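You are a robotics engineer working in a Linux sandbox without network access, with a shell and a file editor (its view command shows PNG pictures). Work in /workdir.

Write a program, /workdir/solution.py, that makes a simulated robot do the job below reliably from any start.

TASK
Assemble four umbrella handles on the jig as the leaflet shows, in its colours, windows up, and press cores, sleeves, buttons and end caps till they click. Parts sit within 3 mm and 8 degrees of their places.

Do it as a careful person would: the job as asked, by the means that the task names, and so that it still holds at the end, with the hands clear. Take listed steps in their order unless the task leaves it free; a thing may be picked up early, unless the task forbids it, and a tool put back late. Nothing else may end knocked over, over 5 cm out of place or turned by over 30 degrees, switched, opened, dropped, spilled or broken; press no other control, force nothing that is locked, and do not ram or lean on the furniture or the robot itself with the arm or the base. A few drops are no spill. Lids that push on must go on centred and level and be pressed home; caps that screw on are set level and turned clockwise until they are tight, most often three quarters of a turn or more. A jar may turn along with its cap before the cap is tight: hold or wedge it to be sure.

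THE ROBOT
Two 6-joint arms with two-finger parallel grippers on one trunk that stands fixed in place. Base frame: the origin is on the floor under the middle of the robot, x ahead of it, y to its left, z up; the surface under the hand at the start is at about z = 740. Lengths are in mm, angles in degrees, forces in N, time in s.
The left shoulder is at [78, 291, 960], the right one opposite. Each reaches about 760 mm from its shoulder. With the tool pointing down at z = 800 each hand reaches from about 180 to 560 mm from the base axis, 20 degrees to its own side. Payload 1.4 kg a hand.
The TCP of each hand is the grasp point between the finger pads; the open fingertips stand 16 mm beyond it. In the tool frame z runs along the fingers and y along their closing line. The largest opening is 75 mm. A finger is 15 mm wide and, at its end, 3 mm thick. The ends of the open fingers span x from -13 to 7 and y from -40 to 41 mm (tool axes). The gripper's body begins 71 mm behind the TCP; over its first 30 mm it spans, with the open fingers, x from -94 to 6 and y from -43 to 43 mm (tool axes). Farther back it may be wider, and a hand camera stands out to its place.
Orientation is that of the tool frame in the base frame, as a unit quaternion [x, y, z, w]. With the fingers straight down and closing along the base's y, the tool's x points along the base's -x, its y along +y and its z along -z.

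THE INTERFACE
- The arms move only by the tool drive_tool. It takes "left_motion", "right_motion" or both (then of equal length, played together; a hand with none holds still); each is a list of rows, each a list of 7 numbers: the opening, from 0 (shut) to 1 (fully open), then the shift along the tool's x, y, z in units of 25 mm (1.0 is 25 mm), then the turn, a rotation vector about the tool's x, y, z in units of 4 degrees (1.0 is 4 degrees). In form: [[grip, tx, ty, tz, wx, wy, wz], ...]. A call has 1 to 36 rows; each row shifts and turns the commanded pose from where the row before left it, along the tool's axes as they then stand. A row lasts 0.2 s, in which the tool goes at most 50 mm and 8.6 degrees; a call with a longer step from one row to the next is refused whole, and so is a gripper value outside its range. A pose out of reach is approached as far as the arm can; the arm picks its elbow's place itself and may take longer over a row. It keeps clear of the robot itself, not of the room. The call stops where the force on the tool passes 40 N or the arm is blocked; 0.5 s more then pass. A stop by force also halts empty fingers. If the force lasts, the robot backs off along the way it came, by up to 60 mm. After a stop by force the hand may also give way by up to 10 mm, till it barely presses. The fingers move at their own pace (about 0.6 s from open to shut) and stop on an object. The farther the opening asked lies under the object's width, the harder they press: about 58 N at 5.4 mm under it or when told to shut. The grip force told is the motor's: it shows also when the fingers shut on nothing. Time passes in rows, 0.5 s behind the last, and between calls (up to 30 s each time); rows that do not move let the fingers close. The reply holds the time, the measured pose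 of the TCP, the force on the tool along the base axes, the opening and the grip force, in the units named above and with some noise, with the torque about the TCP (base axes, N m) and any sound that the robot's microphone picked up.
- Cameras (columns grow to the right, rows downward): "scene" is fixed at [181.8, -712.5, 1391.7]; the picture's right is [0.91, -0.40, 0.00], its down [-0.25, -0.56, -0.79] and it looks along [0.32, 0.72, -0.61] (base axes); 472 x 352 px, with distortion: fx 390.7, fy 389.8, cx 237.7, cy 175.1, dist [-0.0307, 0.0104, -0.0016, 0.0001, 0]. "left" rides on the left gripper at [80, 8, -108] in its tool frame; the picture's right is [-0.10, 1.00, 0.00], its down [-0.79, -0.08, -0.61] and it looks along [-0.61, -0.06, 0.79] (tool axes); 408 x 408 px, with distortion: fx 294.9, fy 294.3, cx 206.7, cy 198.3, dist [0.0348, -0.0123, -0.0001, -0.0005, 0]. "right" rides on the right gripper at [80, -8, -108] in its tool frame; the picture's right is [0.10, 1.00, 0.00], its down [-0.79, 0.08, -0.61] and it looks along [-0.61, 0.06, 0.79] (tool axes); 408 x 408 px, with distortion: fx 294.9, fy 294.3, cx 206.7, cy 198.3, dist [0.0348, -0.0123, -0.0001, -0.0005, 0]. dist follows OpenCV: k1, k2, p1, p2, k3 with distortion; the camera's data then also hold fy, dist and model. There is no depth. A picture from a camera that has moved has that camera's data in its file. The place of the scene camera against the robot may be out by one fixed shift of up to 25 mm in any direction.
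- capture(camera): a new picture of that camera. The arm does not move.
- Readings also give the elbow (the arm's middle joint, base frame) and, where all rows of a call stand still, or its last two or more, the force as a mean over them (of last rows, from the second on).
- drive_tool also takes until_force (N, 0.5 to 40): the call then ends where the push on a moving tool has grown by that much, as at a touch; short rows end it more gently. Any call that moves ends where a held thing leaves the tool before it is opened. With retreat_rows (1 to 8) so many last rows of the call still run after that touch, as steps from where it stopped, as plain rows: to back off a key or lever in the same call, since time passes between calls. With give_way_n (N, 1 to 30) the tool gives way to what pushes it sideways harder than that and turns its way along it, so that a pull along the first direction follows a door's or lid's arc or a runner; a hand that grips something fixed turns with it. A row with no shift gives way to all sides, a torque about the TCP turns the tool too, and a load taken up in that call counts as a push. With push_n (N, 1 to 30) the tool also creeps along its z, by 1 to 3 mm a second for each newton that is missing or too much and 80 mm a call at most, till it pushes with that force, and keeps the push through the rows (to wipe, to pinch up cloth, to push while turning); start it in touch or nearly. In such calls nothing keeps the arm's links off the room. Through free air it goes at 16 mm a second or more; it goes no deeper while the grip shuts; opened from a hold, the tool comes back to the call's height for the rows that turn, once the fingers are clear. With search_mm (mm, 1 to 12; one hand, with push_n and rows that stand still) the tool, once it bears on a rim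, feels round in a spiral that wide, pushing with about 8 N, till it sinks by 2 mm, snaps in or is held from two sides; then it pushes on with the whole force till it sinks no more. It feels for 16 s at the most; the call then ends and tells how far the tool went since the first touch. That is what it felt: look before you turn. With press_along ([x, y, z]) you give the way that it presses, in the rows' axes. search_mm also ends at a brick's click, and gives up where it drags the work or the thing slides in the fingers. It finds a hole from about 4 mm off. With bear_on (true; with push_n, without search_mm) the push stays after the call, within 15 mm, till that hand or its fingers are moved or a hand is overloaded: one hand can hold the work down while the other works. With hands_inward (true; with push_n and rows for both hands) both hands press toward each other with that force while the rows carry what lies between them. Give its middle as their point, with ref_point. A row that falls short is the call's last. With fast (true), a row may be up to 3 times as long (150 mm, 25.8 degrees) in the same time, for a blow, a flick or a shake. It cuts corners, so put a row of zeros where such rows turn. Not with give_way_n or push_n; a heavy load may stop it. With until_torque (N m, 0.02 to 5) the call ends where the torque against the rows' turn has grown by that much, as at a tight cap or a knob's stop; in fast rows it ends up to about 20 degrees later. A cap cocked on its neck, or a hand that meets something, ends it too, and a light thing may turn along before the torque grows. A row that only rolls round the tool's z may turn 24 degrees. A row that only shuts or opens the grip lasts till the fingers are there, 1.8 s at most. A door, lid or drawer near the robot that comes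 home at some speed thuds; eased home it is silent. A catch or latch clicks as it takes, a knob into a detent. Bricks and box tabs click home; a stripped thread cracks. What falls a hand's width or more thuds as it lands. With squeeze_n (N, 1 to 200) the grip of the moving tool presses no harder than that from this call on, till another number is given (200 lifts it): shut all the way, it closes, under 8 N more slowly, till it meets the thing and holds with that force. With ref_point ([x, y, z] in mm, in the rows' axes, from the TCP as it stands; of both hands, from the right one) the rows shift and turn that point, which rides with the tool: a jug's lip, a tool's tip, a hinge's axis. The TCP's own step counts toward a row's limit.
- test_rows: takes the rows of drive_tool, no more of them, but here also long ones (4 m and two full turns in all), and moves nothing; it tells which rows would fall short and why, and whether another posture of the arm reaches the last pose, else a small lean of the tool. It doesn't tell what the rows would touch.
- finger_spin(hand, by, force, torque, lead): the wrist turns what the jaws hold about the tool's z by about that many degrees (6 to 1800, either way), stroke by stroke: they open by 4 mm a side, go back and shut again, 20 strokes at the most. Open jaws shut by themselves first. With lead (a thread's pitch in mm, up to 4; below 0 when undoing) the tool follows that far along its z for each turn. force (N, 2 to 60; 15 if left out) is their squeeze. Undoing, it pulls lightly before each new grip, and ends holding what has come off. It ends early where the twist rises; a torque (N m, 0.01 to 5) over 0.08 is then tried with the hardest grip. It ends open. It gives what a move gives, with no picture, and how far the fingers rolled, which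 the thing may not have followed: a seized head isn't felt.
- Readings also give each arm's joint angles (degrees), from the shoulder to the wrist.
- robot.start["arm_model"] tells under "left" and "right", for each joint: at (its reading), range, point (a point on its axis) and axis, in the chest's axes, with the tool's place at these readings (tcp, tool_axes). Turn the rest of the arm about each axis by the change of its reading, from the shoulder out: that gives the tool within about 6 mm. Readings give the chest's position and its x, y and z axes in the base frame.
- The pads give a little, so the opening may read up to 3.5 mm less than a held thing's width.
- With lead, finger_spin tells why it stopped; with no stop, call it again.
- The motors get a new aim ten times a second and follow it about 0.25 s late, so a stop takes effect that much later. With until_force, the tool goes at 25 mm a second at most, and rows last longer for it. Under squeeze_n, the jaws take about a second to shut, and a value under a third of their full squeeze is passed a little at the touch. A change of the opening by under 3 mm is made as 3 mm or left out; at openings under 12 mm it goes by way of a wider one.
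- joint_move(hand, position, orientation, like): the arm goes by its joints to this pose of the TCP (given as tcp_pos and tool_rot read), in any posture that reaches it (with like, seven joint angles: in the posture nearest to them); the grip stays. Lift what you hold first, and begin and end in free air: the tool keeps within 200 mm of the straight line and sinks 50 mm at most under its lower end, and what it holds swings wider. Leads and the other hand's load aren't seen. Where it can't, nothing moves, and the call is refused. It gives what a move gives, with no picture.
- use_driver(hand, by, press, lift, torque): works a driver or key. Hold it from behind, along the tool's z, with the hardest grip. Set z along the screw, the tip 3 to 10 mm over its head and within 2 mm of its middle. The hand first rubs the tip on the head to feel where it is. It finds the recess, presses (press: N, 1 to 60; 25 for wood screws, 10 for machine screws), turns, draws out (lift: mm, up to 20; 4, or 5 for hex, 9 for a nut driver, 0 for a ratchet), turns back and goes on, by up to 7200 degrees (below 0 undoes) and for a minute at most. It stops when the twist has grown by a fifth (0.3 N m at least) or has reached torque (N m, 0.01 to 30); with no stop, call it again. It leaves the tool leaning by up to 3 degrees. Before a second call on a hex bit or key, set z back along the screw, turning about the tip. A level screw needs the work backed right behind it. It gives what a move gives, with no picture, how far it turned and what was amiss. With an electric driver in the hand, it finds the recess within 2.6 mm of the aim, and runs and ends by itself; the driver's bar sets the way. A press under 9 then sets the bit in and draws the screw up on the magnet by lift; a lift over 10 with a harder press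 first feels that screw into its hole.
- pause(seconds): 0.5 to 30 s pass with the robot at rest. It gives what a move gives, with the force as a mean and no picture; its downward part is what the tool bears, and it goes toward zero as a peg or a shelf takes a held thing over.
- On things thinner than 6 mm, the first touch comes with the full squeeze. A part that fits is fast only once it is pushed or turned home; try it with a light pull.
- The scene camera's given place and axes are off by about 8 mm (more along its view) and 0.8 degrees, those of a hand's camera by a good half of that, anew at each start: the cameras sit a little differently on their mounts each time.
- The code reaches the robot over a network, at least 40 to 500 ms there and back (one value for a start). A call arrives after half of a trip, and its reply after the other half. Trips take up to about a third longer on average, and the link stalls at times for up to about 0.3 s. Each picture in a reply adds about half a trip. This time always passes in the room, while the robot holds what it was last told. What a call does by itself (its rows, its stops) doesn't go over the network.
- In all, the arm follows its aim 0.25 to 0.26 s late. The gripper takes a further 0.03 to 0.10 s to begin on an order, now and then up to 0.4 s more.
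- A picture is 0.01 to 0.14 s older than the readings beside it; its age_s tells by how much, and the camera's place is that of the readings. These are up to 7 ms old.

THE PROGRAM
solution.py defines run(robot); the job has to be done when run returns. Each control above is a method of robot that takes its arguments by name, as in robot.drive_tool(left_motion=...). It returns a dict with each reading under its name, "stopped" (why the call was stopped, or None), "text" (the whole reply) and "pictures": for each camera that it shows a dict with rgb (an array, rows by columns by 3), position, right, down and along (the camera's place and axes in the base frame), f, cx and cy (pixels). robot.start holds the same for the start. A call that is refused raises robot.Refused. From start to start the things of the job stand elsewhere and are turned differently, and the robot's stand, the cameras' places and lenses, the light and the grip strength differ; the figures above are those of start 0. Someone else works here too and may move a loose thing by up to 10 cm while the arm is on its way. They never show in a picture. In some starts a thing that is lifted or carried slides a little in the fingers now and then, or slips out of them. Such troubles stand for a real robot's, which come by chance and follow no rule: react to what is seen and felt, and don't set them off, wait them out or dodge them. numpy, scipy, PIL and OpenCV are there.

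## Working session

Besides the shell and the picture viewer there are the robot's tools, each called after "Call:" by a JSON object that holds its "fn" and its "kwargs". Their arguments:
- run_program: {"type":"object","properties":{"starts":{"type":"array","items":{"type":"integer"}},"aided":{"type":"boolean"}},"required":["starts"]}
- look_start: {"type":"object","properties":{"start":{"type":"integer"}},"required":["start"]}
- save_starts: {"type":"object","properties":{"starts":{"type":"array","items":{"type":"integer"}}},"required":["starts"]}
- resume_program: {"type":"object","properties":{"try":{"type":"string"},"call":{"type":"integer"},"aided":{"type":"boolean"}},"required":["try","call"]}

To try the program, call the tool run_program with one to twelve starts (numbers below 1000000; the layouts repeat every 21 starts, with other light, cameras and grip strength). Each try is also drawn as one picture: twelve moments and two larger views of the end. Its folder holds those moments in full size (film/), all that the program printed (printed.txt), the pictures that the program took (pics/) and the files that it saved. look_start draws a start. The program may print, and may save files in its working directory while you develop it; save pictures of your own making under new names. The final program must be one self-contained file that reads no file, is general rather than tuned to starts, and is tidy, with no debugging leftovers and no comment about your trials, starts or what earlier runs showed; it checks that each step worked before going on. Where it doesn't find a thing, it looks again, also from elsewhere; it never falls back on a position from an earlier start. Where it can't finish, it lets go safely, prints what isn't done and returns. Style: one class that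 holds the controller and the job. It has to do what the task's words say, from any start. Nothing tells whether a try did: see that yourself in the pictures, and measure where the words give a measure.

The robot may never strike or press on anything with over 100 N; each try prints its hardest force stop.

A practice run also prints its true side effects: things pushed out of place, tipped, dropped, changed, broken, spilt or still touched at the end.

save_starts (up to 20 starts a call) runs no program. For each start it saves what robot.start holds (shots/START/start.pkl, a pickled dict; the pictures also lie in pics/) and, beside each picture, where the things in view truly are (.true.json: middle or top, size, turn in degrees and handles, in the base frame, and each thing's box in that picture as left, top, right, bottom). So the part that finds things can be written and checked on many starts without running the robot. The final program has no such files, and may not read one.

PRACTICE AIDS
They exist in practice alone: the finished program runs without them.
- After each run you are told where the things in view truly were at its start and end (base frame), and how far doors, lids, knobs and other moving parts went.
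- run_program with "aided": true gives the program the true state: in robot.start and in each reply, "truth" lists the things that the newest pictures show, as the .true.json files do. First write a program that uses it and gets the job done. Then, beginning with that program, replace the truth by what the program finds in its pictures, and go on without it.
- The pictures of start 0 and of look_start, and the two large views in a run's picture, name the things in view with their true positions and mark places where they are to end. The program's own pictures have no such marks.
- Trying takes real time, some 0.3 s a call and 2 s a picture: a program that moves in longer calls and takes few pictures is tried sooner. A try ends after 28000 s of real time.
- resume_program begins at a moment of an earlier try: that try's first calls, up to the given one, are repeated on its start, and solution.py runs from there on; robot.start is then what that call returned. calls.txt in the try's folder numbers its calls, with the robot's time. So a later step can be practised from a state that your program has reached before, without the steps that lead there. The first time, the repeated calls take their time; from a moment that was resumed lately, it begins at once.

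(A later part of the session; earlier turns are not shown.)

```bash
cd /workdir && cat src/a_geom.py src/d_job.py
```

```text
"""Assembles four umbrella handles on the jig: cores, catches, sleeves, buttons, end caps.

Lengths are in mm and angles in degrees.  A pose is a 4 x 4 matrix.  The frame of the jig and of
every part has x along the pegs toward the jig's wall and z up, as the part sits when assembled.
"""
from contextlib import suppress
from functools import partial
from itertools import product
from types import SimpleNamespace as Record

import cv2
import numpy as np
from numpy.linalg import inv, norm
from scipy.linalg import block_diag
from scipy.spatial import ConvexHull
from scipy.spatial.transform import Rotation

# ---------------------------------------------------------------------------------- poses


def frame(rotation=None, position=(0, 0, 0)):
    pose = np.eye(4)
    pose[:3, 3] = position
    if rotation is not None:
        pose[:3, :3] = rotation
    return pose


def twist(vector):
    """The pose for a shift (three numbers) and a rotation vector (three more)."""
    return frame(cv2.Rodrigues(np.radians(np.array(vector[3:], float)))[0], vector[:3])


def untwist(pose):
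    return np.r_[pose[:3, 3], Rotation.from_matrix(pose[:3, :3]).as_rotvec(degrees=True)]


def shift(x=0., y=0., z=0.):
    return frame(position=(x, y, z))


def turn(axis, angle):
    return twist(np.r_[0, 0, 0, np.eye(3)['xyz'.index(axis)] * angle])


def apply(pose, points):
    """Points under a pose, or under each of a stack of poses."""
    moved = np.asarray(points, float) @ np.swapaxes(pose[..., :3, :3], -1, -2)
    return moved + (pose[:3, 3] if pose.ndim == 2 else pose[..., None, :3, 3])


def unit(vectors):
    return vectors / (norm(vectors, axis=-1, keepdims=True) + 1e-12)


def skew(v):
    return np.array([[0, -v[2], v[1]], [v[2], 0, -v[0]], [-v[1], v[0], 0]])


def adjoint(pose):
    """Takes a small twist about the axes of `pose` to the same twist in its parent frame."""
    rotation = pose[:3, :3]
    return np.block([[rotation, np.radians(skew(pose[:3, 3]) @ rotation)], [np.zeros((3, 3)), rotation]])


def spread(shifts, turns):
    """The covariance of a twist with these standard deviations."""
    return np.diag(np.r_[np.broadcast_to(shifts, 3), np.broadcast_to(turns, 3)].astype(float) ** 2)


# ---------------------------------------------------------------------------------- arms

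MIRROR = {'right': np.ones((4, 4)), 'left': np.outer([1, -1, 1, 1], [1, -1, 1, 1])}
AXES = np.array([[0, 0, 1], [0, 1, 0], [0, 1, 0], [0, 1, 0], [1, 0, 0], [0, 1, 0]], float)
PIVOTS = np.array([[60, -300, 960], [80, -300, 960], [80, -300, 1224], [20, -300, 1469],
                   [20, -300, 1543], [20, -300, 1543]], float)
TOOL_AT_ZERO = frame([[1, 0, 0], [0, 0, 1], [0, -1, 0]], (64, -133.7, 1543))
LOWEST_JOINTS = np.array([-70, -60, 36, -84, 20, -113])
HIGHEST_JOINTS = np.array([100, 110, 168, 84, 160, 113])
DOWN = turn('y', 180)


def forward(hand, joints):
    """The tool's pose, and its twist (in its own axes) for a degree of each joint."""
    pose, axes, pivots = np.eye(4), [], []
    for axis, pivot, angle in zip(AXES, PIVOTS, joints):
        axes.append(pose[:3, :3] @ axis)
        pivots.append(apply(pose, pivot))
        rotation = cv2.Rodrigues(axis * np.radians(angle))[0]
        pose = pose @ frame(rotation, pivot - rotation @ pivot)
    pose = pose @ TOOL_AT_ZERO
    shifts = np.radians(np.cross(axes, pose[:3, 3] - pivots)) @ pose[:3, :3]
    signs = MIRROR[hand][0, :3]
    jacobian = np.c_[shifts * signs, np.array(axes) @ pose[:3, :3] * signs * signs[1]].T
    return pose * MIRROR[hand], jacobian


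def inverse(hand, poses):
    """The joint angles for tool poses, and how many degrees they stay inside their limits."""
    poses = poses * MIRROR[hand]
    x, y, z, tip = (poses[..., :3, i] for i in range(4))
    wrist = tip - 44 * x - 166.3 * z - PIVOTS[0]
    heading = np.arctan2(wrist[..., 1], wrist[..., 0])
    across = np.stack([-np.sin(heading), np.cos(heading), 0 * heading], -1)
    slope = np.arctan2(np.cos(heading) * z[..., 0] + np.sin(heading) * z[..., 1], z[..., 2])
    slope = (slope + np.pi / 2) % (2 * np.pi) - np.pi / 2
    out = np.hypot(wrist[..., 0], wrist[..., 1]) - 20 - 74 * np.sin(slope)
    up = wrist[..., 2] - 74 * np.cos(slope)
    upper, fore, kink = 264, np.hypot(60, 245), np.arctan2(60, 245)
    stretch = (out ** 2 + up ** 2 - upper ** 2 - fore ** 2) / (2 * upper * fore)
    bend = np.arccos(np.clip(stretch, -1, .96))
    shoulder = np.arctan2(out, up) - np.arctan2(fore * np.sin(bend), upper + fore * np.cos(bend))
    joints = np.degrees(np.stack([
        heading, shoulder, bend + kink, slope - shoulder - bend - kink,
        np.arccos(np.clip((across * z).sum(-1), -1, 1)),
        np.arctan2((across * x).sum(-1), (across * y).sum(-1))], -1))
    room = np.minimum(joints - LOWEST_JOINTS, HIGHEST_JOINTS - joints).min(-1)
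    return joints, room - 60 * np.maximum(stretch - .96, 0)


# ---------------------------------------------------------------------------------- the robot

HANDS = ('left', 'right')
ROW_UNIT, ROW_GRAIN = np.repeat([[25, 4], [.1, .01]], 3, axis=1)    # of a row's shift in mm and its turn in degrees
STIFFNESS = np.array([80., 80, 80, 10, 10, 10])                     # N m per radian
FRICTION = np.array([.38, .62, .2, .65, .67, .56])                  # degrees by which a joint trails its command
LEVER_FRICTION = np.array([0, .0011, .0009, .0022, 0, 0])           # more for each mm that the tool stands out from it
BEND_FRICTION = np.array([0, .008, .0045, 0, 0, 0])                 # and for each degree that it is bent
IMBALANCE = {'left': (-.03, -.1, -.22, 0, .01, .08), 'right': (0, -.4, .02, -.02, .1, .11)}   # its lag when at ease
EASE = np.array([.13, .22, .18, .29, .29, .27])                     # so much less lag is left after a small step
KICK = np.array([.1, .4, .3, .5, .5, .5])                           # the brief extra lead that frees a joint
FLEX = np.array([.3, .1, .07, .08, .15, .13])                       # the share of a lag that the motors don't read
FLEX_RANGE = np.array([[-.46, -1.54, -1.32, -.94, -.66, -.6], [.46, 1.43, .72, .72, .77, .66]])   # the lags that it holds for
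SLACK = np.array([.14, .07, .1, .15, .15, .15])                     # what no calibration foretells, in degrees
SLACK_TRAVEL = np.array([.8, 8, 8, 8, 4, 4])                        # the travel that renews it
SCATTER = np.array([.08, .16, .2, .15, .1, .1])                    # by how much a small step misses
MOST_LAG = 27.5                                                     # beyond this the arm counts as blocked
MOST_FORCE = 42.
FEELING = .1                                                        # the pace of a move that may end in a touch
SAFE_HEIGHT = 826.
PARKED = 260, 25, 950
TABLE_SIDE = 603.                                                   # how far to the left of the jig the table ends, at the room's wall
TRUNK_EDGE = np.array([161., 834])                                  # x and z of the upper front edge of the robot's stand
OFFSET, PLAY, BASE, TOOL = (slice(6 * i, 6 * i + 6) for i in range(4))
JIG = slice(48, 54)
USUAL_ERRORS = np.r_[0, .3, .3, 0, 0, 0, np.zeros(6), 2.8, 0, -.7, 0, -.53, 0, 0, 0, -2, 0, -.1, 0]
JIG_GUESS = shift(500, 70, PEG_HEIGHT)
PLATE = plain([block(-74, 0, -160, 160, -42, -33.8)])
SWEEP = ((260, -35, 930, -12, -45), (230, -28, 930, -12, 0), (230, 15, 930, -12, 0), (230, 45, 930, -12, 0), (370, 33, 940, 0, 0),
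         (470, 26, 950, 18, 0), (470, 4, 950, 18, 0), (370, 8, 940, 0, 0), (370, -22, 940, 0, 0), (470, -18, 950, 18, 0),
         (435, -20, 885, 0, 90), (330, 0, 930, 0, 0), (300, 25, 930, 0, -45))
ASIDES = np.array(list(product(np.arange(-4, 4.1, .25), repeat=2)))
OUTLOOKS = [turn('z', yaw) @ turn('y', -pitch) @ DOWN @ turn('z', roll)
            for yaw in range(-90, 91, 15) for pitch in range(-25, 46, 10) for roll in range(-90, 91, 45)]
CELLS = np.stack(np.meshgrid(np.arange(170, 725, 3.), np.arange(-560, 740, 3.), [TABLE + 5], indexing='ij'), -1)[:, :, 0]


def base_of(hand):
    return shift(60, 300 if hand == 'left' else -300, 920)


def around(hand, radius, bearing, height, pitch=0., roll=0.):
    """A tool pose by its distance from the arm's base, its bearing toward the arm's own side and its lean outward."""
    pose = shift(60, -300, height) @ turn('z', -bearing) @ shift(radius) @ turn('y', -pitch) @ DOWN @ turn('z', -roll)
    return pose * MIRROR[hand]


def flex(lag):
    return (FLEX - .04) * np.clip(lag, *FLEX_RANGE) + .04 * lag


def sag(joints):
    """How far the weight of the arm bends its shoulder and wrist beyond what the motors read."""
    return np.sin(np.radians(np.cumsum(joints * (0, 1, 1, 1, 0, 0), -1))) * (0, .48, 0, .75, 0, 0)


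class Assembler:
    """The controller of both arms, and the job."""

    def __init__(self, robot):
        self.robot, self.clicks, self.sweeps, self.chance = robot, 0, 0, np.random.default_rng(0)
        self.blanks, self.failures = [], []
        self.errors, self.doubt = self.first_guess()
        self.sightings = []
        self.work, self.kinds, self.things, self.fixtures, self.arms = jig_shape(), part_kinds(), [], [], {}
        for index, hand in enumerate(HANDS):
            self.arms[hand] = Record(span=slice(24 * index, 24 * index + 24), opening=75., drag=np.zeros((2, 6)),
                                     table=np.float32([5.14, .08, .21]), held=None, grip=None, adrift=True, owed=np.eye(4))
        self.read(robot.start)
        for hand, arm in self.arms.items():
            arm.command = arm.anchor = arm.joints
            arm.mount = inv(forward(hand, arm.joints)[0]) @ self.camera_reading(robot.start['pictures'][hand])
            arm.camera = arm.mount

    # ------------------------------------------------------------------------------ where the hands truly are

    @staticmethod
    def first_guess():
        """The errors of both arms and of the jig's place, and their covariance; an arm's turn the tool more than they shift it."""
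        sizes = np.r_[.45, .25, .55, 2.8, 1.5, 2.4, SLACK, 1, 1, 1.8, .18, .25, .01, .4, .25, 1.5, .12, .12, .3]
        doubts = []
        for hand in HANDS:
            pose, jacobian = forward(hand, np.array([0., 35, 86, 59, 90, 0]))
            mix = np.eye(24)
            mix[12:15, OFFSET] = -pose[:3, :3] @ jacobian[:3]
            doubts.append(mix @ np.diag(sizes ** 2) @ mix.T)
        return np.r_[USUAL_ERRORS, USUAL_ERRORS, np.zeros(6)], block_diag(*doubts, spread([50, 80, .5], [.05, .05, 8]))

    def tool(self, hand, sensitivity=False):
        """The tool's true pose, as far as it is known; also its twist for each of the arm's errors, if asked."""
        arm = self.arms[hand]
        errors = self.errors[arm.span]
        links = arm.joints + errors[OFFSET] + errors[PLAY] * self.kept(hand) + sag(arm.joints) - flex(arm.command - arm.joints)
        pose, jacobian = forward(hand, links)
        pose = base_of(hand) @ twist(errors[BASE]) @ inv(base_of(hand)) @ pose @ twist(errors[TOOL])
        if sensitivity:
            return pose, np.c_[jacobian, jacobian, adjoint(inv(pose) @ base_of(hand)), np.eye(6)]
        return pose

    def angles(self, hand, poses):
        """The angles that the motors would read, but for their flex, at true tool poses; and the room to the limits."""
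        errors = self.errors[self.arms[hand].span]
        base = base_of(hand) @ twist(errors[BASE]) @ inv(base_of(hand))
        links, room = inverse(hand, inv(base) @ poses @ inv(twist(errors[TOOL])))
        return links - errors[OFFSET] - errors[PLAY] * self.kept(hand) - sag(links), room

    @property
    def jig(self):
        return JIG_GUESS @ twist(self.errors[JIG])

    def kept(self, hand):
        """The share of each joint's play that is still as it was at the hand's last picture."""
        arm = self.arms[hand]
        return np.exp(-np.maximum(np.abs(arm.joints - arm.anchor) - .08, 0) / SLACK_TRAVEL)

    def note_joints(self, hand, joints):
        """Brings what is known of an arm's play up to the joint angles of a picture."""
        arm, keep = self.arms[hand], np.ones(len(self.errors))
        arm.joints = joints
        keep[arm.span][PLAY] = self.kept(hand)
        fresh = np.zeros(len(self.errors))
        fresh[arm.span][PLAY] = SLACK ** 2
        self.errors *= keep
        self.doubt = self.doubt * np.outer(keep, keep) + np.diag(fresh * (1 - keep ** 2))
        arm.anchor = joints

    def listen(self, reply):
        self.clicks += 'snap' in str(reply.get('heard'))
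        return reply

    def read(self, reply):
        self.reply = self.listen(reply)
        for hand, arm in self.arms.items():
            joints = np.delete(reply[hand + '_joint angles'], 2)
            pose, jacobian = forward(hand, joints)
            miss = apply(inv(pose), reply[hand + '_tcp_pos'])
            arm.joints = joints + jacobian[:3].T @ np.linalg.solve(jacobian[:3] @ jacobian[:3].T + 2 * np.eye(3), miss)
            arm.gap = reply[hand + '_finger_gap']
        return reply

    # ------------------------------------------------------------------------------ looking

    @staticmethod
    def camera_reading(picture):
        axes = np.c_[picture['right'], picture['down'], picture['along']]
        return frame(Rotation.from_matrix(axes).as_matrix(), picture['position'])

    def look(self, hand):
        """A new picture from a hand's camera, with what is needed to place it later."""
        arm = self.arms[hand]
        picture = self.listen(self.robot.capture(camera=hand))['pictures'][hand]
        self.note_joints(hand, inverse(hand, self.camera_reading(picture) @ inv(arm.mount))[0])
        view = prepare(picture, arm.table)
        view.hand, view.joints, view.command, view.gap = hand, arm.joints, arm.command, arm.gap
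        self.place_view(view)
        return view

    def place_view(self, view):
        arm = self.arms[view.hand]
        now = arm.joints, arm.command
        arm.joints, arm.command = view.joints, view.command
        tool, view.sensitivity = self.tool(view.hand, True)
        arm.joints, arm.command = now
        view.pose = tool @ arm.camera
        fingers = combine([(inv(arm.camera), finger_shape(view.gap))])
        view.blockers, view.free = fingers.planes, ~cover(view, fingers.solids, 3)

    def calibrate_camera(self, hand, views):
        """Finds where the camera sits on its hand from the fingers in its pictures."""
        arm, fingers = self.arms[hand], finger_shape(views[0].gap)
        nominal = inv(arm.mount)
        doubt = adjoint(arm.mount) @ spread([3, 3, 5.5], .35) @ adjoint(arm.mount).T
        views = [sharpen(prepare(view.lens, arm.table)) for view in views]
        pose = max((fit(view, fingers, nominal, doubt * 3, reach=24, start=shift(z=depth) @ nominal)
                    for view in views[:3] for depth in (-9, -3, 3, 9)), key=lambda result: result.support).pose
        for _ in range(2):
            results = [fit(view, fingers, pose, spread(3, 1), widths=(1.4, 1)) for view in views]
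            information = sum(result.information for result in results) * 4 / len(views)
            pull = sum(result.information @ untwist(inv(pose) @ result.pose) for result in results) * 4 / len(views)
            pose = pose @ twist(np.linalg.solve(information + inv(doubt), pull + inv(doubt) @ untwist(inv(pose) @ nominal)))
        arm.camera = inv(pose)

    def balance_colours(self, hand, views):
        """Takes the commonest pale yellow on the table's plane for the table's tone in this camera."""
        grid, tones = np.array(list(product(range(230, 640, 12), range(-450, 560, 12), [TABLE]))), []
        for view in views:
            points = apply(inv(view.pose), grid)
            pixels = project(view.lens, points)
            seen = (points[:, 2] > 50) & (pixels > 0).all(1) & (pixels < view.rgb.shape[0]).all(1)
            tones.append(sample(view.tone, pixels[None])[0][seen])
        tones = np.vstack(tones)
        tones = tones[(tones[:, 0] > -.4) & (norm(tones[:, 1:], axis=1) < .15)]
        middle = np.median(tones, axis=0)
        for _ in range(4):
            middle = np.median(tones[norm(tones[:, 1:] - middle[1:], axis=1) < .05], axis=0)
        self.arms[hand].table += middle
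        for view in views:
            vars(view).update(vars(prepare(view.lens, self.arms[hand].table)))
            self.place_view(view)

    def find_jig(self, view):
        """Looks for the jig by the coloured labels on its wall; tells whether it was found."""
        self.note_joints(view.hand, view.joints)
        self.place_view(view)
        pose, slopes = self.expect_jig(view)
        doubt = slopes @ self.doubt @ slopes.T + spread(.5, .2)
        marks = []
        for y, colour, area in zip(PEGS, ('red', 'blue', 'pink', 'teal'), (60, 200, 200, 200)):
            for blob in blobs(view, patches(view, colour)[0], PEG_HEIGHT + 14, .3 * area, 2 * area):
                if np.abs(blob.place - apply(self.jig, (0, y, 0))).max() < 170:
                    marks.append(((9.2, y, 14), blob.pixel, blob.place))
        pairs = [(a, b) for a, b in product(marks, marks)
                 if a[0][1] > b[0][1] and norm((a[2] - b[2]) / (a[0][1] - b[0][1]) - (0, 1, 0)) < .4]
        best, sharp = None, sharpen(view)
        for group in sorted(pairs, key=lambda pair: pair[1][0][1] - pair[0][0][1])[:8] + [(mark,) for mark in marks[:6]]:
            points, pixels = (np.array([mark[i] for mark in group]) for i in (0, 1))
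            for roll in (0, -4, 4):
                start = pin(view, pose @ turn('x', roll), doubt, points, pixels)
                result = fit(sharp, self.work, pose, 2 * doubt, reach=5, widths=(5, 4, 3, 2, 1.4, 1, 1), start=start)
                if result.support > 80 and (best is None or result.quality > best.quality):
                    best = result
            if best and best.quality > .72:
                break
        self.last = best
        if best is None or best.quality < .58:
            return False
        self.learn(view, best)
        return True

    def expect_jig(self, view):
        """Where the jig should be in a view, and how that depends on the errors."""
        pose = inv(view.pose) @ self.jig
        slopes = np.zeros((6, len(self.errors)))
        slopes[:, self.arms[view.hand].span] = -adjoint(inv(self.arms[view.hand].camera @ pose)) @ view.sensitivity
        slopes[:, JIG] = np.eye(6)
        return pose, slopes

    def learn(self, view, result):
        """Corrects the arm's errors and the jig's place by a fit of the jig; a surprise is put down to the joints' play."""
        noise = inv(result.information + 1e-4 * np.eye(6)) + spread(.1, .03)
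        if self.sightings is not None:
            self.sightings.append((view, result.pose, noise))
            self.solve_errors()
        else:
            pose, slopes = self.expect_jig(view)
            miss, play = untwist(inv(pose) @ result.pose), np.zeros(len(self.errors))
            play[self.arms[view.hand].span][PLAY] = SLACK ** 2
            self.doubt += np.diag(play) * np.clip(miss @ inv(slopes @ self.doubt @ slopes.T + noise) @ miss / 12 - 1, 0, 4)
            gain = self.doubt @ slopes.T @ inv(slopes @ self.doubt @ slopes.T + noise)
            self.errors = self.errors + gain @ miss
            self.doubt = self.doubt - gain @ slopes @ self.doubt
            self.doubt = (self.doubt + self.doubt.T) / 2
        self.place_view(view)

    def solve_errors(self):
        """Works the errors out anew from all the sightings of the jig so far, with little weight on odd ones."""
        usual, doubt = self.first_guess()
        for stage in range(5):
            information = inv(doubt)
            pull = information @ (usual - self.errors)
            for view, seen, noise in self.sightings:
                self.place_view(view)
                pose, slopes = self.expect_jig(view)
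                miss, play = untwist(inv(pose) @ seen), slopes[:, self.arms[view.hand].span][:, PLAY]
                weight = inv(noise + play @ np.diag(SLACK ** 2) @ play.T)
                weight /= 1 + (stage > 1) * miss @ weight @ miss / 24
                play[:] = 0
                information = information + slopes.T @ weight @ slopes
                pull = pull + slopes.T @ weight @ miss
            self.doubt = inv(information)
            self.errors = self.errors + self.doubt @ pull

    def sight_jig(self, view, blockers=None):
        """Measures the jig in a view and learns from it; tells whether that worked."""
        pose, slopes = self.expect_jig(view)
        doubt = slopes @ self.doubt @ slopes.T * 3 + spread(.3, .1)
        edges = visible(view, pose, self.work, blockers)[0]
        if len(edges) < 60:
            return False
        jacobian = outline(view, pose, edges)[2]
        reach = min(40., 1.5 * np.sqrt(np.percentile(np.einsum('ij,jk,ik->i', jacobian, doubt, jacobian), 80)))
        result = fit(sharpen(view), self.work, pose, doubt, blockers, reach, (5, 4, 3, 2, 1.4, 1) if reach > 12 else (2.5, 2, 1.4, 1))
        self.last = result
        if result.quality < (.55 if reach > 12 else .4):
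            return False
        self.learn(view, result)
        return True

    # ------------------------------------------------------------------------------ motors

    def rows(self, hand, commands):
        """The rows of drive_tool that take an arm's command through (joint angles, pace) pairs.

        The robot rounds each row, so the next one makes up for what is then still owed.
        """
        arm, rows = self.arms[hand], []
        for goal, pace in commands:
            for count in range(1, 200):
                poses = [forward(hand, q)[0] for q in np.linspace(arm.command, goal, count + 1)]
                steps = np.array([untwist(inv(a) @ b) for a, b in zip(poses, poses[1:])])
                if norm((steps / ROW_UNIT).reshape(-1, 3), axis=1).max() < 1.95 * pace:
                    break
            for step in steps:
                wanted = arm.owed @ twist(step)
                rounded = np.round(untwist(wanted) / ROW_GRAIN) * ROW_GRAIN
                arm.owed = inv(twist(rounded)) @ wanted
                rows.append([arm.opening / 75, *(rounded / ROW_UNIT).tolist()])
            arm.command = np.array(goal)
        return rows

    def drive(self, commands, rest=0, **options):
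        """Plays joint commands, given for each hand that moves; tells why it stopped, if it did."""
        rows = {hand: self.rows(hand, goals) for hand, goals in commands.items()}
        count = max(map(len, rows.values())) + rest
        for hand in rows:
            rows[hand] += [[self.arms[hand].opening / 75] + [0.] * 6] * (count - len(rows[hand]))
        for first in range(0, count, 36):
            motions = {hand + '_motion': rows[hand][first:first + 36] for hand in rows}
            reply = self.read(self.robot.drive_tool(**motions, **options))
            if reply['stopped'] or 'out of reach' in reply['text']:
                return self.note_stop(reply)
        return None

    def note_stop(self, reply):
        """A stop leaves both arms commanded to about where they are; gives its reason."""
        for arm in self.arms.values():
            arm.command, arm.adrift = arm.joints.copy(), True
        return reply['stopped'] or 'out of reach'

    def take_command(self, hand, joints):
        """Goes to joint angles in free air, which also makes them the known command."""
        arm, pose = self.arms[hand], forward(hand, joints)[0]
        quaternion = Rotation.from_matrix(pose[:3, :3]).as_quat()
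        reply = self.read(self.robot.joint_move(hand=hand, position=pose[:3, 3].tolist(), orientation=quaternion.tolist()))
        arm.command, arm.adrift = np.array(joints), False
        if reply['stopped']:
            self.note_stop(reply)
```

```bash
cd /workdir && cat src/b_vision.py
```

```text
# ---------------------------------------------------------------------------------- shapes
# A shape holds sample points of its edges (place, direction, radius, weight; a radius makes the
# point an outline of a round face) and the convex solids that it hides things with.


def line(start, end, step=2.5, weight=1., radius=0.):
    start, end = np.array(start, float), np.array(end, float)
    length = norm(end - start)
    count = max(1, int(length / step + .5))
    trim = min(.7, length / 4)
    along = trim + (np.arange(count)[:, None] + .5) / count * (length - 2 * trim)
    rest = np.tile(np.r_[(end - start) / length, radius, weight], (count, 1))
    return np.c_[start + along * (end - start) / length, rest]


def path(corners, **options):
    return np.vstack([line(a, b, **options) for a, b in zip(corners, corners[1:])])


def rectangle(x0, x1, y0, y1, z, **options):
    return path([(x0, y0, z), (x1, y0, z), (x1, y1, z), (x0, y1, z), (x0, y0, z)], **options)


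def arc(x, radius, y=0., z=0., start=0., end=360., count=36, weight=1.):
    """Points of a circle round a line along x; angles count from z toward y."""
    angle = np.radians(start + (np.arange(count) + .5) / count * (end - start))
    sin, cos, one = np.sin(angle), np.cos(angle), np.ones(count)
    return np.c_[x * one, y + radius * sin, z + radius * cos, 0 * one, cos, -sin, 0 * one, weight * one]


def flanks(start, end, radius, **options):
    return np.vstack([line(start, end, radius=side * radius, **options) for side in (-1, 1)])


def block(x0, x1, y0, y1, z0, z1):
    return np.array(list(product((x0, x1), (y0, y1), (z0, z1))), float)


def block_edges(x0, x1, y0, y1, z0, z1, **options):
    posts = [line((x, y, z0), (x, y, z1), **options) for x in (x0, x1) for y in (y0, y1)]
    return np.vstack(posts + [rectangle(x0, x1, y0, y1, z, **options) for z in (z0, z1)])


def drum(x0, x1, radius, y=0.):
    return np.vstack([arc(x, radius, y, start=11.25, end=371.25, count=16)[:, :3] for x in (x0, x1)])


def shape(edges, solids):
    planes = np.tile([0., 0, 0, -99], (len(solids), 20, 1))
    for row, solid in zip(planes, solids):
        faces = np.unique(np.round(ConvexHull(solid).equations, 3) + 0., axis=0)
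        row[:len(faces)] = faces
    return Record(edges=np.vstack(edges), planes=planes, solids=solids)


def marked(edges, mark, solids):
    """A round shape with a mark that shows how it is rolled."""
    return Record(**vars(shape(edges + mark, solids)), mark=shape(mark, solids))


def plain(solids):
    return shape([np.zeros((0, 8))], solids)


def combine(placed):
    """One shape from (pose, shape) pairs."""
    edges = [np.c_[apply(pose, s.edges[:, :3]), s.edges[:, 3:6] @ pose[:3, :3].T, s.edges[:, 6:]]
             for pose, s in placed]
    solids = [apply(pose, solid) for pose, s in placed for solid in s.solids]
    return Record(edges=np.vstack(edges), planes=np.vstack([s.planes @ inv(pose) for pose, s in placed]), solids=solids,
                  bounds=np.array([(solid.min(0), solid.max(0)) for solid in solids]))


def distance(points, scene):
    """How far points are from the table and from a scene's solids."""
    flat = points.reshape(-1, 3).astype(np.float32)
    gaps = flat[:, 2] - TABLE
    close = (scene.bounds[:, 0] < flat.max(0) + 15).all(1) & (scene.bounds[:, 1] > flat.min(0) - 15).all(1)
    for planes, (low, high) in zip(scene.planes[close].astype(np.float32), scene.bounds[close]):
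        near = ((flat > low - 15) & (flat < high + 15)).all(1)
        gaps[near] = np.minimum(gaps[near], (flat[near] @ planes[:, :3].T + planes[:, 3]).max(1))
    return gaps.reshape(points.shape[:-1])


# ---------------------------------------------------------------------------------- pictures


def project(lens, points):
    depth = np.maximum(points[..., 2], 1.)
    x, y = points[..., 0] / depth, points[..., 1] / depth
    k1, k2, p1, p2 = lens['dist'][:4]
    r2 = np.minimum(x * x + y * y, 2.)
    gain = 1 + r2 * (k1 + r2 * k2)
    return np.stack([lens['cx'] + lens['f'] * (x * gain + 2 * p1 * x * y + p2 * (r2 + 2 * x * x)),
                     lens['cy'] + lens['fy'] * (y * gain + 2 * p2 * x * y + p1 * (r2 + 2 * y * y))], -1)


def rays(lens, pixels):
    matrix = np.array([[lens['f'], 0, lens['cx']], [0, lens['fy'], lens['cy']], [0, 0, 1]])
    flat = cv2.undistortPoints(np.array(pixels, float).reshape(-1, 1, 2), matrix, np.array(lens['dist'], float))
    return np.c_[flat[:, 0], np.ones(len(flat))]


def sample(image, pixels, method=cv2.INTER_LINEAR):
    return cv2.remap(image, pixels.astype(np.float32), None, method, borderMode=cv2.BORDER_REPLICATE)


def prepare(picture, table):
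    """A picture in which the table is mid grey; `table` is its tone as the camera gives it.

    A tone holds the logarithms of green, of red over green and of green over blue.
    """
    rgb = picture['rgb'].astype(np.float32)
    rgb *= 170 / max(np.percentile(rgb[::4, ::4, 1], 85), 30)
    logs = np.log(cv2.GaussianBlur(rgb, (0, 0), .7) + 10)
    tone = cv2.transform(logs, np.float32([[0, 1, 0], [1, -1, 0], [0, 1, -1]])) - np.float32(table)
    rgb *= np.exp(np.float32([-1.07 * table[1], 0, 1.07 * table[2]]))
    return Record(lens=picture, rgb=np.uint16(rgb + .5), tone=tone, blockers=np.zeros((0, 20, 4)))


def sharpen(view, light=1., colour=1.):
    """The view ready for edge work, with these weights on brightness and on colour."""
    mix = np.float32([[.3, .5, .2], [1.1, -1.1, 0], [.5, .5, -1]]) * np.float32([[light], [colour], [colour]])
    image = cv2.GaussianBlur(cv2.transform(np.float32(view.rgb), mix), (0, 0), .6)
    dx, dy = (cv2.Sobel(image, -1, *order, scale=.125) for order in ((1, 0), (0, 1)))
    xx, xy, yy = (cv2.transform(a, np.ones((1, 3), np.float32)) for a in (dx * dx, dx * dy, dy * dy))
    size = np.sqrt(xx + yy)
    gain = 1 / ((size + 1e-3) * (size + 4))
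    fine = cv2.resize(image, None, fx=2, fy=2, interpolation=cv2.INTER_CUBIC)
    return Record(**{**vars(view), 'fine': fine, 'slant': cv2.merge([(xx - yy) * gain, 2 * xy * gain])})


def hidden(points, planes, margin):
    """Which points the solids hide from the camera; both are in the camera's frame."""
    slope = (points @ planes[..., :3].reshape(-1, 3).T).reshape(len(points), *planes.shape[:2]).astype(np.float32)
    cross = (margin - planes[..., 3]).astype(np.float32) / np.where(np.abs(slope) < 1e-6, np.float32(1e-6), slope)
    enter = np.where(slope < -1e-6, cross, 0).max(2)
    leave = np.where(slope >= -1e-6, cross, 1).min(2)
    return (np.maximum(enter, 0) < np.minimum(leave, 1)).any(1)


def visible(view, pose, model, blockers=None):
    """The model's edge points that the camera can see, with their numbers."""
    edges = model.edges.copy()
    sight = edges[:, :3] - inv(pose)[:3, 3]
    sight -= edges[:, 3:6] * (sight * edges[:, 3:6]).sum(1, keepdims=True)
    lean = np.clip(edges[:, 6:7] / norm(sight, axis=1, keepdims=True), -1, 1)
    edges[:, :3] += edges[:, 6:7] * (np.sqrt(1 - lean ** 2) * unit(np.cross(edges[:, 3:6], sight)) - lean * unit(sight))
    points = apply(pose, edges[:, :3])
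    pixels = project(view.lens, points)
    seen = (points[:, 2] > 20) & (pixels > 3).all(1) & (pixels < np.array(view.rgb.shape[1::-1]) - 4).all(1)
    for planes, margin in ((view.blockers, 1.2), (blockers, .6), (model.planes @ inv(pose), -.25)):
        if planes is not None and len(planes) and seen.any():
            seen[seen] = ~hidden(points[seen], planes, margin)
    return edges[seen], np.flatnonzero(seen)


def outline(view, pose, edges):
    """The pixels of edge points, their normals, and how far a twist of the pose moves them."""
    points = apply(pose, edges[:, :3])
    pixels = project(view.lens, points)
    tangent = unit(project(view.lens, points + .2 * edges[:, 3:6] @ pose[:3, :3].T) - pixels)
    normal = np.c_[-tangent[:, 1], tangent[:, 0]]
    depth = points[:, 2:]
    pull = np.c_[normal, -(normal * points[:, :2]).sum(1, keepdims=True) / depth] @ pose[:3, :3]
    pull *= view.lens['f'] / depth
    return pixels, normal, np.c_[pull, np.radians(np.cross(edges[:, :3], pull))]


def match(view, pixels, normal, width):
    """The offset of the likeliest picture edge along each normal, and how distinct it is."""
    steps = np.arange(-2.5 * width - 1.5, 2.5 * width + 1.6, .5)
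    places = 2 * (pixels[:, None] + steps[:, None] * normal[:, None]) + .5
    tangent = normal[:, None, ::-1] * [1, -1]
    profile = sum(sample(view.fine, places + side * tangent) for side in (-2.4, 0, 2.4)) / 3
    strength = norm(profile[:, 2:] - profile[:, :-2], axis=2)
    before, middle, after = strength[:, :-2], strength[:, 1:-1], strength[:, 2:]
    score = (middle >= before) * (middle > after) * (middle > 1.8) * np.sqrt(middle)
    score = score * np.exp(-.5 * (steps[2:-2] / width) ** 2)
    best = np.arange(len(pixels)), score.argmax(1)
    a, b, c = before[best], middle[best], after[best]
    offset = steps[2:-2][best[1]] + .25 * (a - c) / np.minimum(a - 2 * b + c, -1e-6)
    found = score[best] > 0
    return np.where(found, offset, 0), found * b * b / (b * b + 20)


def best_slide(view, pixels, normal, weight, reach):
    """The shift in the picture, up to `reach` pixels, that lays the points best on its edges."""
    steps = np.linspace(-reach, reach, 2 * int(reach / 1.3) + 3)
    slides = np.stack(np.meshgrid(steps, steps), -1).reshape(-1, 2)
    keep = slice(None, None, 1 + len(pixels) // 150)
    slant = sample(view.slant, pixels[keep, None] + slides)
    nx, ny = normal[keep, :1], normal[keep, 1:]
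    score = weight[keep] @ np.maximum(slant[..., 0] * (nx * nx - ny * ny) + slant[..., 1] * 2 * nx * ny, 0)
    return slides[np.argmax(score * np.exp(-.15 * (slides ** 2).sum(1) / reach ** 2))]


def fit(view, model, guess, covariance, blockers=None, reach=0., widths=(3, 2, 1.4, 1, 1), start=None):
    """Fits a model's edges to a picture.  Poses are in the camera's frame.

    Gives the pose, the information that the picture adds on it, the share of the edges that
    agree with the picture, and their number.
    """
    prior, pose = inv(covariance), guess if start is None else start
    for index, width in enumerate(widths):
        if index in (0, 2, len(widths) - 1):
            edges = visible(view, pose, model, blockers)[0]
        if len(edges) < 8:
            return Record(pose=guess, information=np.zeros((6, 6)), quality=0., support=0.)
        pixels, normal, jacobian = outline(view, pose, edges)
        slide = best_slide(view, pixels, normal, edges[:, 7], reach) if reach and not index else np.zeros(2)
        offset, distinct = match(view, pixels + slide, normal, width)
        error, residual, pull = offset + normal @ slide, offset, untwist(inv(pose) @ guess)
        for _ in range(3):
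            weight = edges[:, 7] * distinct / (1 + (2 * residual / width) ** 2) / (.7 * width) ** 2
            information = jacobian.T @ (jacobian * weight[:, None])
            step = np.linalg.solve(information + prior, jacobian.T @ (weight * error) + prior @ pull)
            residual = error - jacobian @ step
        pose = pose @ twist(step)
    slant = sample(view.slant, (pixels + (error - residual)[:, None] * normal)[None])[0]
    aligned = (slant[:, 0] * (normal[:, 0] ** 2 - normal[:, 1] ** 2) + 2 * slant[:, 1] * normal.prod(1)) / (norm(slant, axis=1) + .1)
    support = float(edges[:, 7] @ (distinct * np.clip(aligned / .7, 0, 1) * np.exp(-.5 * (residual / .7) ** 2)))
    return Record(pose=pose, information=information, quality=support / edges[:, 7].sum(), support=support)


def pin(view, guess, covariance, points, pixels):
    """The likeliest pose near the guess that puts these points of a model on these pixels."""
    pose, prior = guess, inv(covariance)
    for _ in range(3):
        now = project(view.lens, apply(pose, points))
        jacobian = np.stack([(project(view.lens, apply(pose @ twist(step), points)) - now).ravel() / .01
                             for step in .01 * np.eye(6)], 1)
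        pull = jacobian.T @ (pixels - now).ravel() + prior @ untwist(inv(pose) @ guess)
        pose = pose @ twist(np.linalg.solve(jacobian.T @ jacobian + prior, pull))
    return pose


def cover(view, solids, grow=0):
    """The mask of the pixels that convex solids cover; their corners are in the camera's frame."""
    mask = np.zeros(view.rgb.shape[:2], np.uint8)
    for solid in solids:
        if solid[:, 2].min() > 5:
            cv2.fillConvexPoly(mask, cv2.convexHull(np.round(8 * project(view.lens, solid)).astype(np.int32)), 1, shift=3)
    return cv2.dilate(mask, np.ones((2 * grow + 1,) * 2, np.uint8)) > 0


def on_level(view, pixels, height):
    """Where the rays of these pixels meet a level plane; rays that don't are carried far off."""
    directions = rays(view.lens, pixels) @ view.pose[:3, :3].T
    return view.pose[:3, 3] + directions * (height - view.pose[2, 3]) / np.minimum(directions[:, 2:], -.02)


def in_sight(view, places):
    """The pixels of places, and which of them are in the picture and clear of the hand."""
    points = apply(inv(view.pose), places)
    pixels = project(view.lens, points)
    inside = (norm(points[..., :2], axis=-1) < 1.1 * points[..., 2]) & ((pixels > 1) & (pixels < len(view.rgb) - 2)).all(-1)
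    columns, rows = np.moveaxis(np.clip(pixels + .5, 0, len(view.rgb) - 1).astype(int), -1, 0)
    return pixels, inside & view.free[rows, columns]


def painted(tone, colour):
    """Which pixels show a colour; their tone is taken against the table's."""
    light, red, yellow = np.moveaxis(tone, -1, 0)
    return {'red': lambda: (red > .55) & (yellow < .3) & (light < -.45),
            'yellow': lambda: (yellow > .55) & (red < .3) & (light > -.9),
            'blue': lambda: (yellow < -.42) & (red < -.12),
            'pink': lambda: (red > .16) & (red < .6) & (yellow < -.13) & (light > -.9),
            'teal': lambda: (red < -.36) & (yellow > -.42),
            'black': lambda: (light < -.62) & (np.abs(red + .05) < .13) & (yellow < -.02) & (yellow > -.38),
            'white': lambda: (light > -.9) & (np.abs(red + .05) < .09) & (yellow < -.06) & (yellow > -.38),
            'beige': lambda: (yellow > .09) & (yellow < .55) & (red > .02) & (red < .03 + .55 * yellow) & (light > -.9),
            'wood': lambda: (red > .085) & (red < .35) & (yellow > .02) & (yellow < .5),
            'table': lambda: (light > -.6) & (np.abs(red) < .06) & (yellow > -.06) & (yellow < .1)}[colour]()


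def patches(view, colour):
    """Masks of a colour off the hand.  The pale colours are hard to tell, so there are several, each made another way."""
    tone, masks = view.tone, [painted(view.tone, colour)]
    light, red, yellow = np.moveaxis(tone, -1, 0)
    if colour in ('white', 'beige'):
        coarse = cv2.medianBlur(np.clip(128 + tone[::4, ::4] * (90, 300, 300), 0, 255).astype(np.uint8), 17)
        ground = (cv2.resize(coarse, view.free.shape) - 128.) / (90, 300, 300)
        darker, warmer = ground[..., 0] - light, yellow - ground[..., 2]
    if colour == 'beige':
        ridge = morph(red + yellow, cv2.MORPH_TOPHAT, 35)
        masks = [(ridge > .1) & (red + yellow > .05) & (red > .02) & (red < .06 + .55 * yellow) & (yellow < .6) & (light > -1.8),
                 painted(tone - np.clip(ground[..., 2:], 0, .075) * (0, .5, 1), colour)]
    if colour == 'white':
        grey = (ground[..., 2] < -.09) & (darker + 4 * warmer > .26) & (yellow < -.04) & (light > -1)
        masks = [morph(masks[0] & ((warmer < -.07) | (np.abs(darker) > .1)), cv2.MORPH_CLOSE, 3), morph(grey, cv2.MORPH_OPEN, 7)]
    return [mask & view.free for mask in masks]


def morph(image, operation, size):
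    """A morphological operation with a square on a mask or a grey picture."""
    return cv2.morphologyEx(np.float32(image), operation, np.ones((size, size))).astype(image.dtype)


def coloured(view, pose, solids, colour):
    """The share of what can be seen of solids that shows a colour; their pose is in the camera's frame."""
    mask = cover(view, [apply(pose, solid) for solid in solids]) & view.free
    return (painted(view.tone[mask], colour).sum() + .5) / (mask.sum() + 1)


def blobs(view, mask, height, smallest, largest):
    """The patches of a mask whose area across the view, in mm2, is within bounds if they lie at this height.

    A patch is vague by the share of its rim that looks just like it.
    """
    labels, stats, centres = cv2.connectedComponentsWithStats(mask.astype(np.uint8), connectivity=4)[1:]
    places = on_level(view, centres, height)
    offsets = apply(inv(view.pose), places)
    areas = stats[:, 4] * offsets[:, 2] ** 3 / norm(offsets, axis=1) / view.lens['f'] ** 2
    found = []
    for index in np.flatnonzero((areas > smallest) & (areas < largest) & (stats[:, 4] > 15) & (norm(offsets, axis=1) < 520)):
        size = int(2.2 * stats[index, 2:4].max()) + 10
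        corner = (centres[index] - size / 2).astype(int)
        window = np.stack(np.meshgrid(*(corner[:, None] + np.arange(size))), -1).astype(np.float32)
        own, free, rgb = (cv2.remap(image.astype(np.float32), window, None, cv2.INTER_NEAREST)
                          for image in (labels == index, view.free, view.rgb))
        wider = cv2.dilate(own, np.ones((3, 3)))
        inner, outer = (norm(rgb - cv2.blur(rgb * part[..., None], (7, 7)) / (cv2.blur(part, (7, 7))[..., None] + 1e-6), axis=2)
                        for part in (own, 1 - wider))
        cut, rim = (wider > free).any(), cv2.dilate(own, np.ones((5, 5))) > wider
        found.append(Record(view=view, pixel=centres[index], place=places[index], range=offsets[index, 2] + 150 * cut, cut=cut,
                            corner=corner, own=(own + wider * (inner < outer)) > 0, free=free > 0,
                            vague=np.mean(inner[rim] < 11), light=np.median(view.tone[labels == index, 0])))
    return found


def overlap(blob, pose, solids, rounds=0):
    """How well solids cover a patch after so many shifts toward it, and their pose then (in the camera's frame)."""
    lens, ends = blob.view.lens, np.cumsum([len(solid) for solid in solids])[:-1]
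    corners, slide = project(lens, apply(pose, np.vstack(solids))) - blob.corner, np.zeros(2)
    for left in range(rounds, -1, -1):
        mask = np.zeros(blob.own.shape, np.uint8)
        for solid in np.split(np.round(8 * (corners + slide)).astype(np.int32), ends):
            cv2.fillConvexPoly(mask, cv2.convexHull(solid), 1, shift=3)
        mask &= blob.free
        moments = cv2.moments(mask, True)
        if left and moments['m00']:
            slide += blob.pixel - blob.corner - np.array([moments['m10'], moments['m01']]) / moments['m00']
    return (mask & blob.own).sum() / (mask | blob.own).sum(), shift(*slide * pose[2, 3] / lens['f']) @ pose


def upright_doubt(pose, shifts, turns):
    """The covariance of a pose's twist, from standard deviations along the base's axes."""
    back = adjoint(frame(pose[:3, :3].T))
    return back @ spread(shifts, turns) @ back.T


def measure(view, kind, pose, doubt, **options):
    """Fits a part to a view, which tells its distance only roughly; `place` and `doubt` are what is then known of it."""
    guess = inv(view.pose) @ pose
    sight = np.r_[inv(guess)[:3, 3], 0, 0, 0]
    depth = np.outer(sight, sight) * .16 / kind.area[1]
    result = fit(view, kind.shape, guess, doubt + depth, **options)
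    result.place = pose @ twist(doubt @ inv(doubt + depth) @ untwist(inv(guess) @ result.pose))
    result.doubt = inv(inv(doubt) + inv(inv(result.information / 4 + 1e-6 * np.eye(6)) + depth))
    return result


def mark_scores(view, model, pose, rolls):
    """How clearly a round part's mark shows at each of some rolls; the pose is in the camera's frame."""
    fits = [fit(view, model.mark, pose @ turn('x', roll), spread(.4, [1.5, .3, .3]), widths=(1.6, 1, 1)) for roll in rolls]
    return np.array([result.support * (1 - .25 / max(result.quality, .01)) for result in fits])


def find_roll(model, pose, views, unseen):
    """The pose of a round part rolled to where its mark is seen, or else by the angle `unseen`."""
    rolls, scores = np.arange(-90, 91, 5), 0
    for view in map(sharpen, views):
        body = fit(view, model, inv(view.pose) @ pose, upright_doubt(pose, (6, 6, 3), (.1, 2, 4)), reach=12).pose
        scores += mark_scores(view, model, body, rolls) + 3 * (np.abs(rolls) < 8)
    return pose @ turn('x', rolls[np.argmax(scores)] if scores.max() > 10 * len(views) else unseen)


def identify(kind, sightings, floor, rests):
    """The pose of a part that best explains its patches in some views, and how well it does."""
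    def usual(pose):
        return .03 * pose[2, 2] + .05 * kind.round * (pose[0, 0] > 0)

    guesses, views = [], [sharpen(blob.view, *kind.contrast) for blob in sightings]
    for rest, yaw in product(rests, range(-180, 180, 15)):
        place = on_level(views[0], sightings[0].pixel, floor + apply(rest, kind.middle)[2])[0]
        pose = shift(*place[:2], floor) @ turn('z', yaw) @ rest
        laid = [overlap(blob, inv(blob.view.pose) @ pose, kind.patch, 2) for blob in sightings]
        score = np.mean([share for share, _ in laid]) + usual(pose)
        guesses.append((score, pose, [start for _, start in laid]))
    results = []
    for _, pose, starts in sorted(guesses, key=lambda guess: -guess[0])[:6]:
        doubt, scores, places = upright_doubt(pose, (6, 6, 1.5), (2, 2, 10)), [], []
        for blob, view, start in zip(sightings[::-1], views[::-1], starts[::-1]):
            sight = view.pose[:3, :3] @ start[:3, 3]
            place = view.pose[:3, 3] + sight * (pose[2, 3] - view.pose[2, 3]) / sight[2]
            result = measure(view, kind, frame(pose[:3, :3], place), doubt, widths=(2.5, 2, 1.4, 1, 1))
            scores.append(.7 * overlap(blob, result.pose, kind.patch)[0] + .4 * result.quality)
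            places.append(result.place[:3, 3])
            pose = frame(result.place[:3, :3], pose[:3, 3])
        place = np.average(places, 0, [blob.range ** -4. for blob in sightings[::-1]])
        results.append((np.mean(scores) + usual(pose), frame(pose[:3, :3], place)))
    return max(results, key=lambda result: result[0])
```

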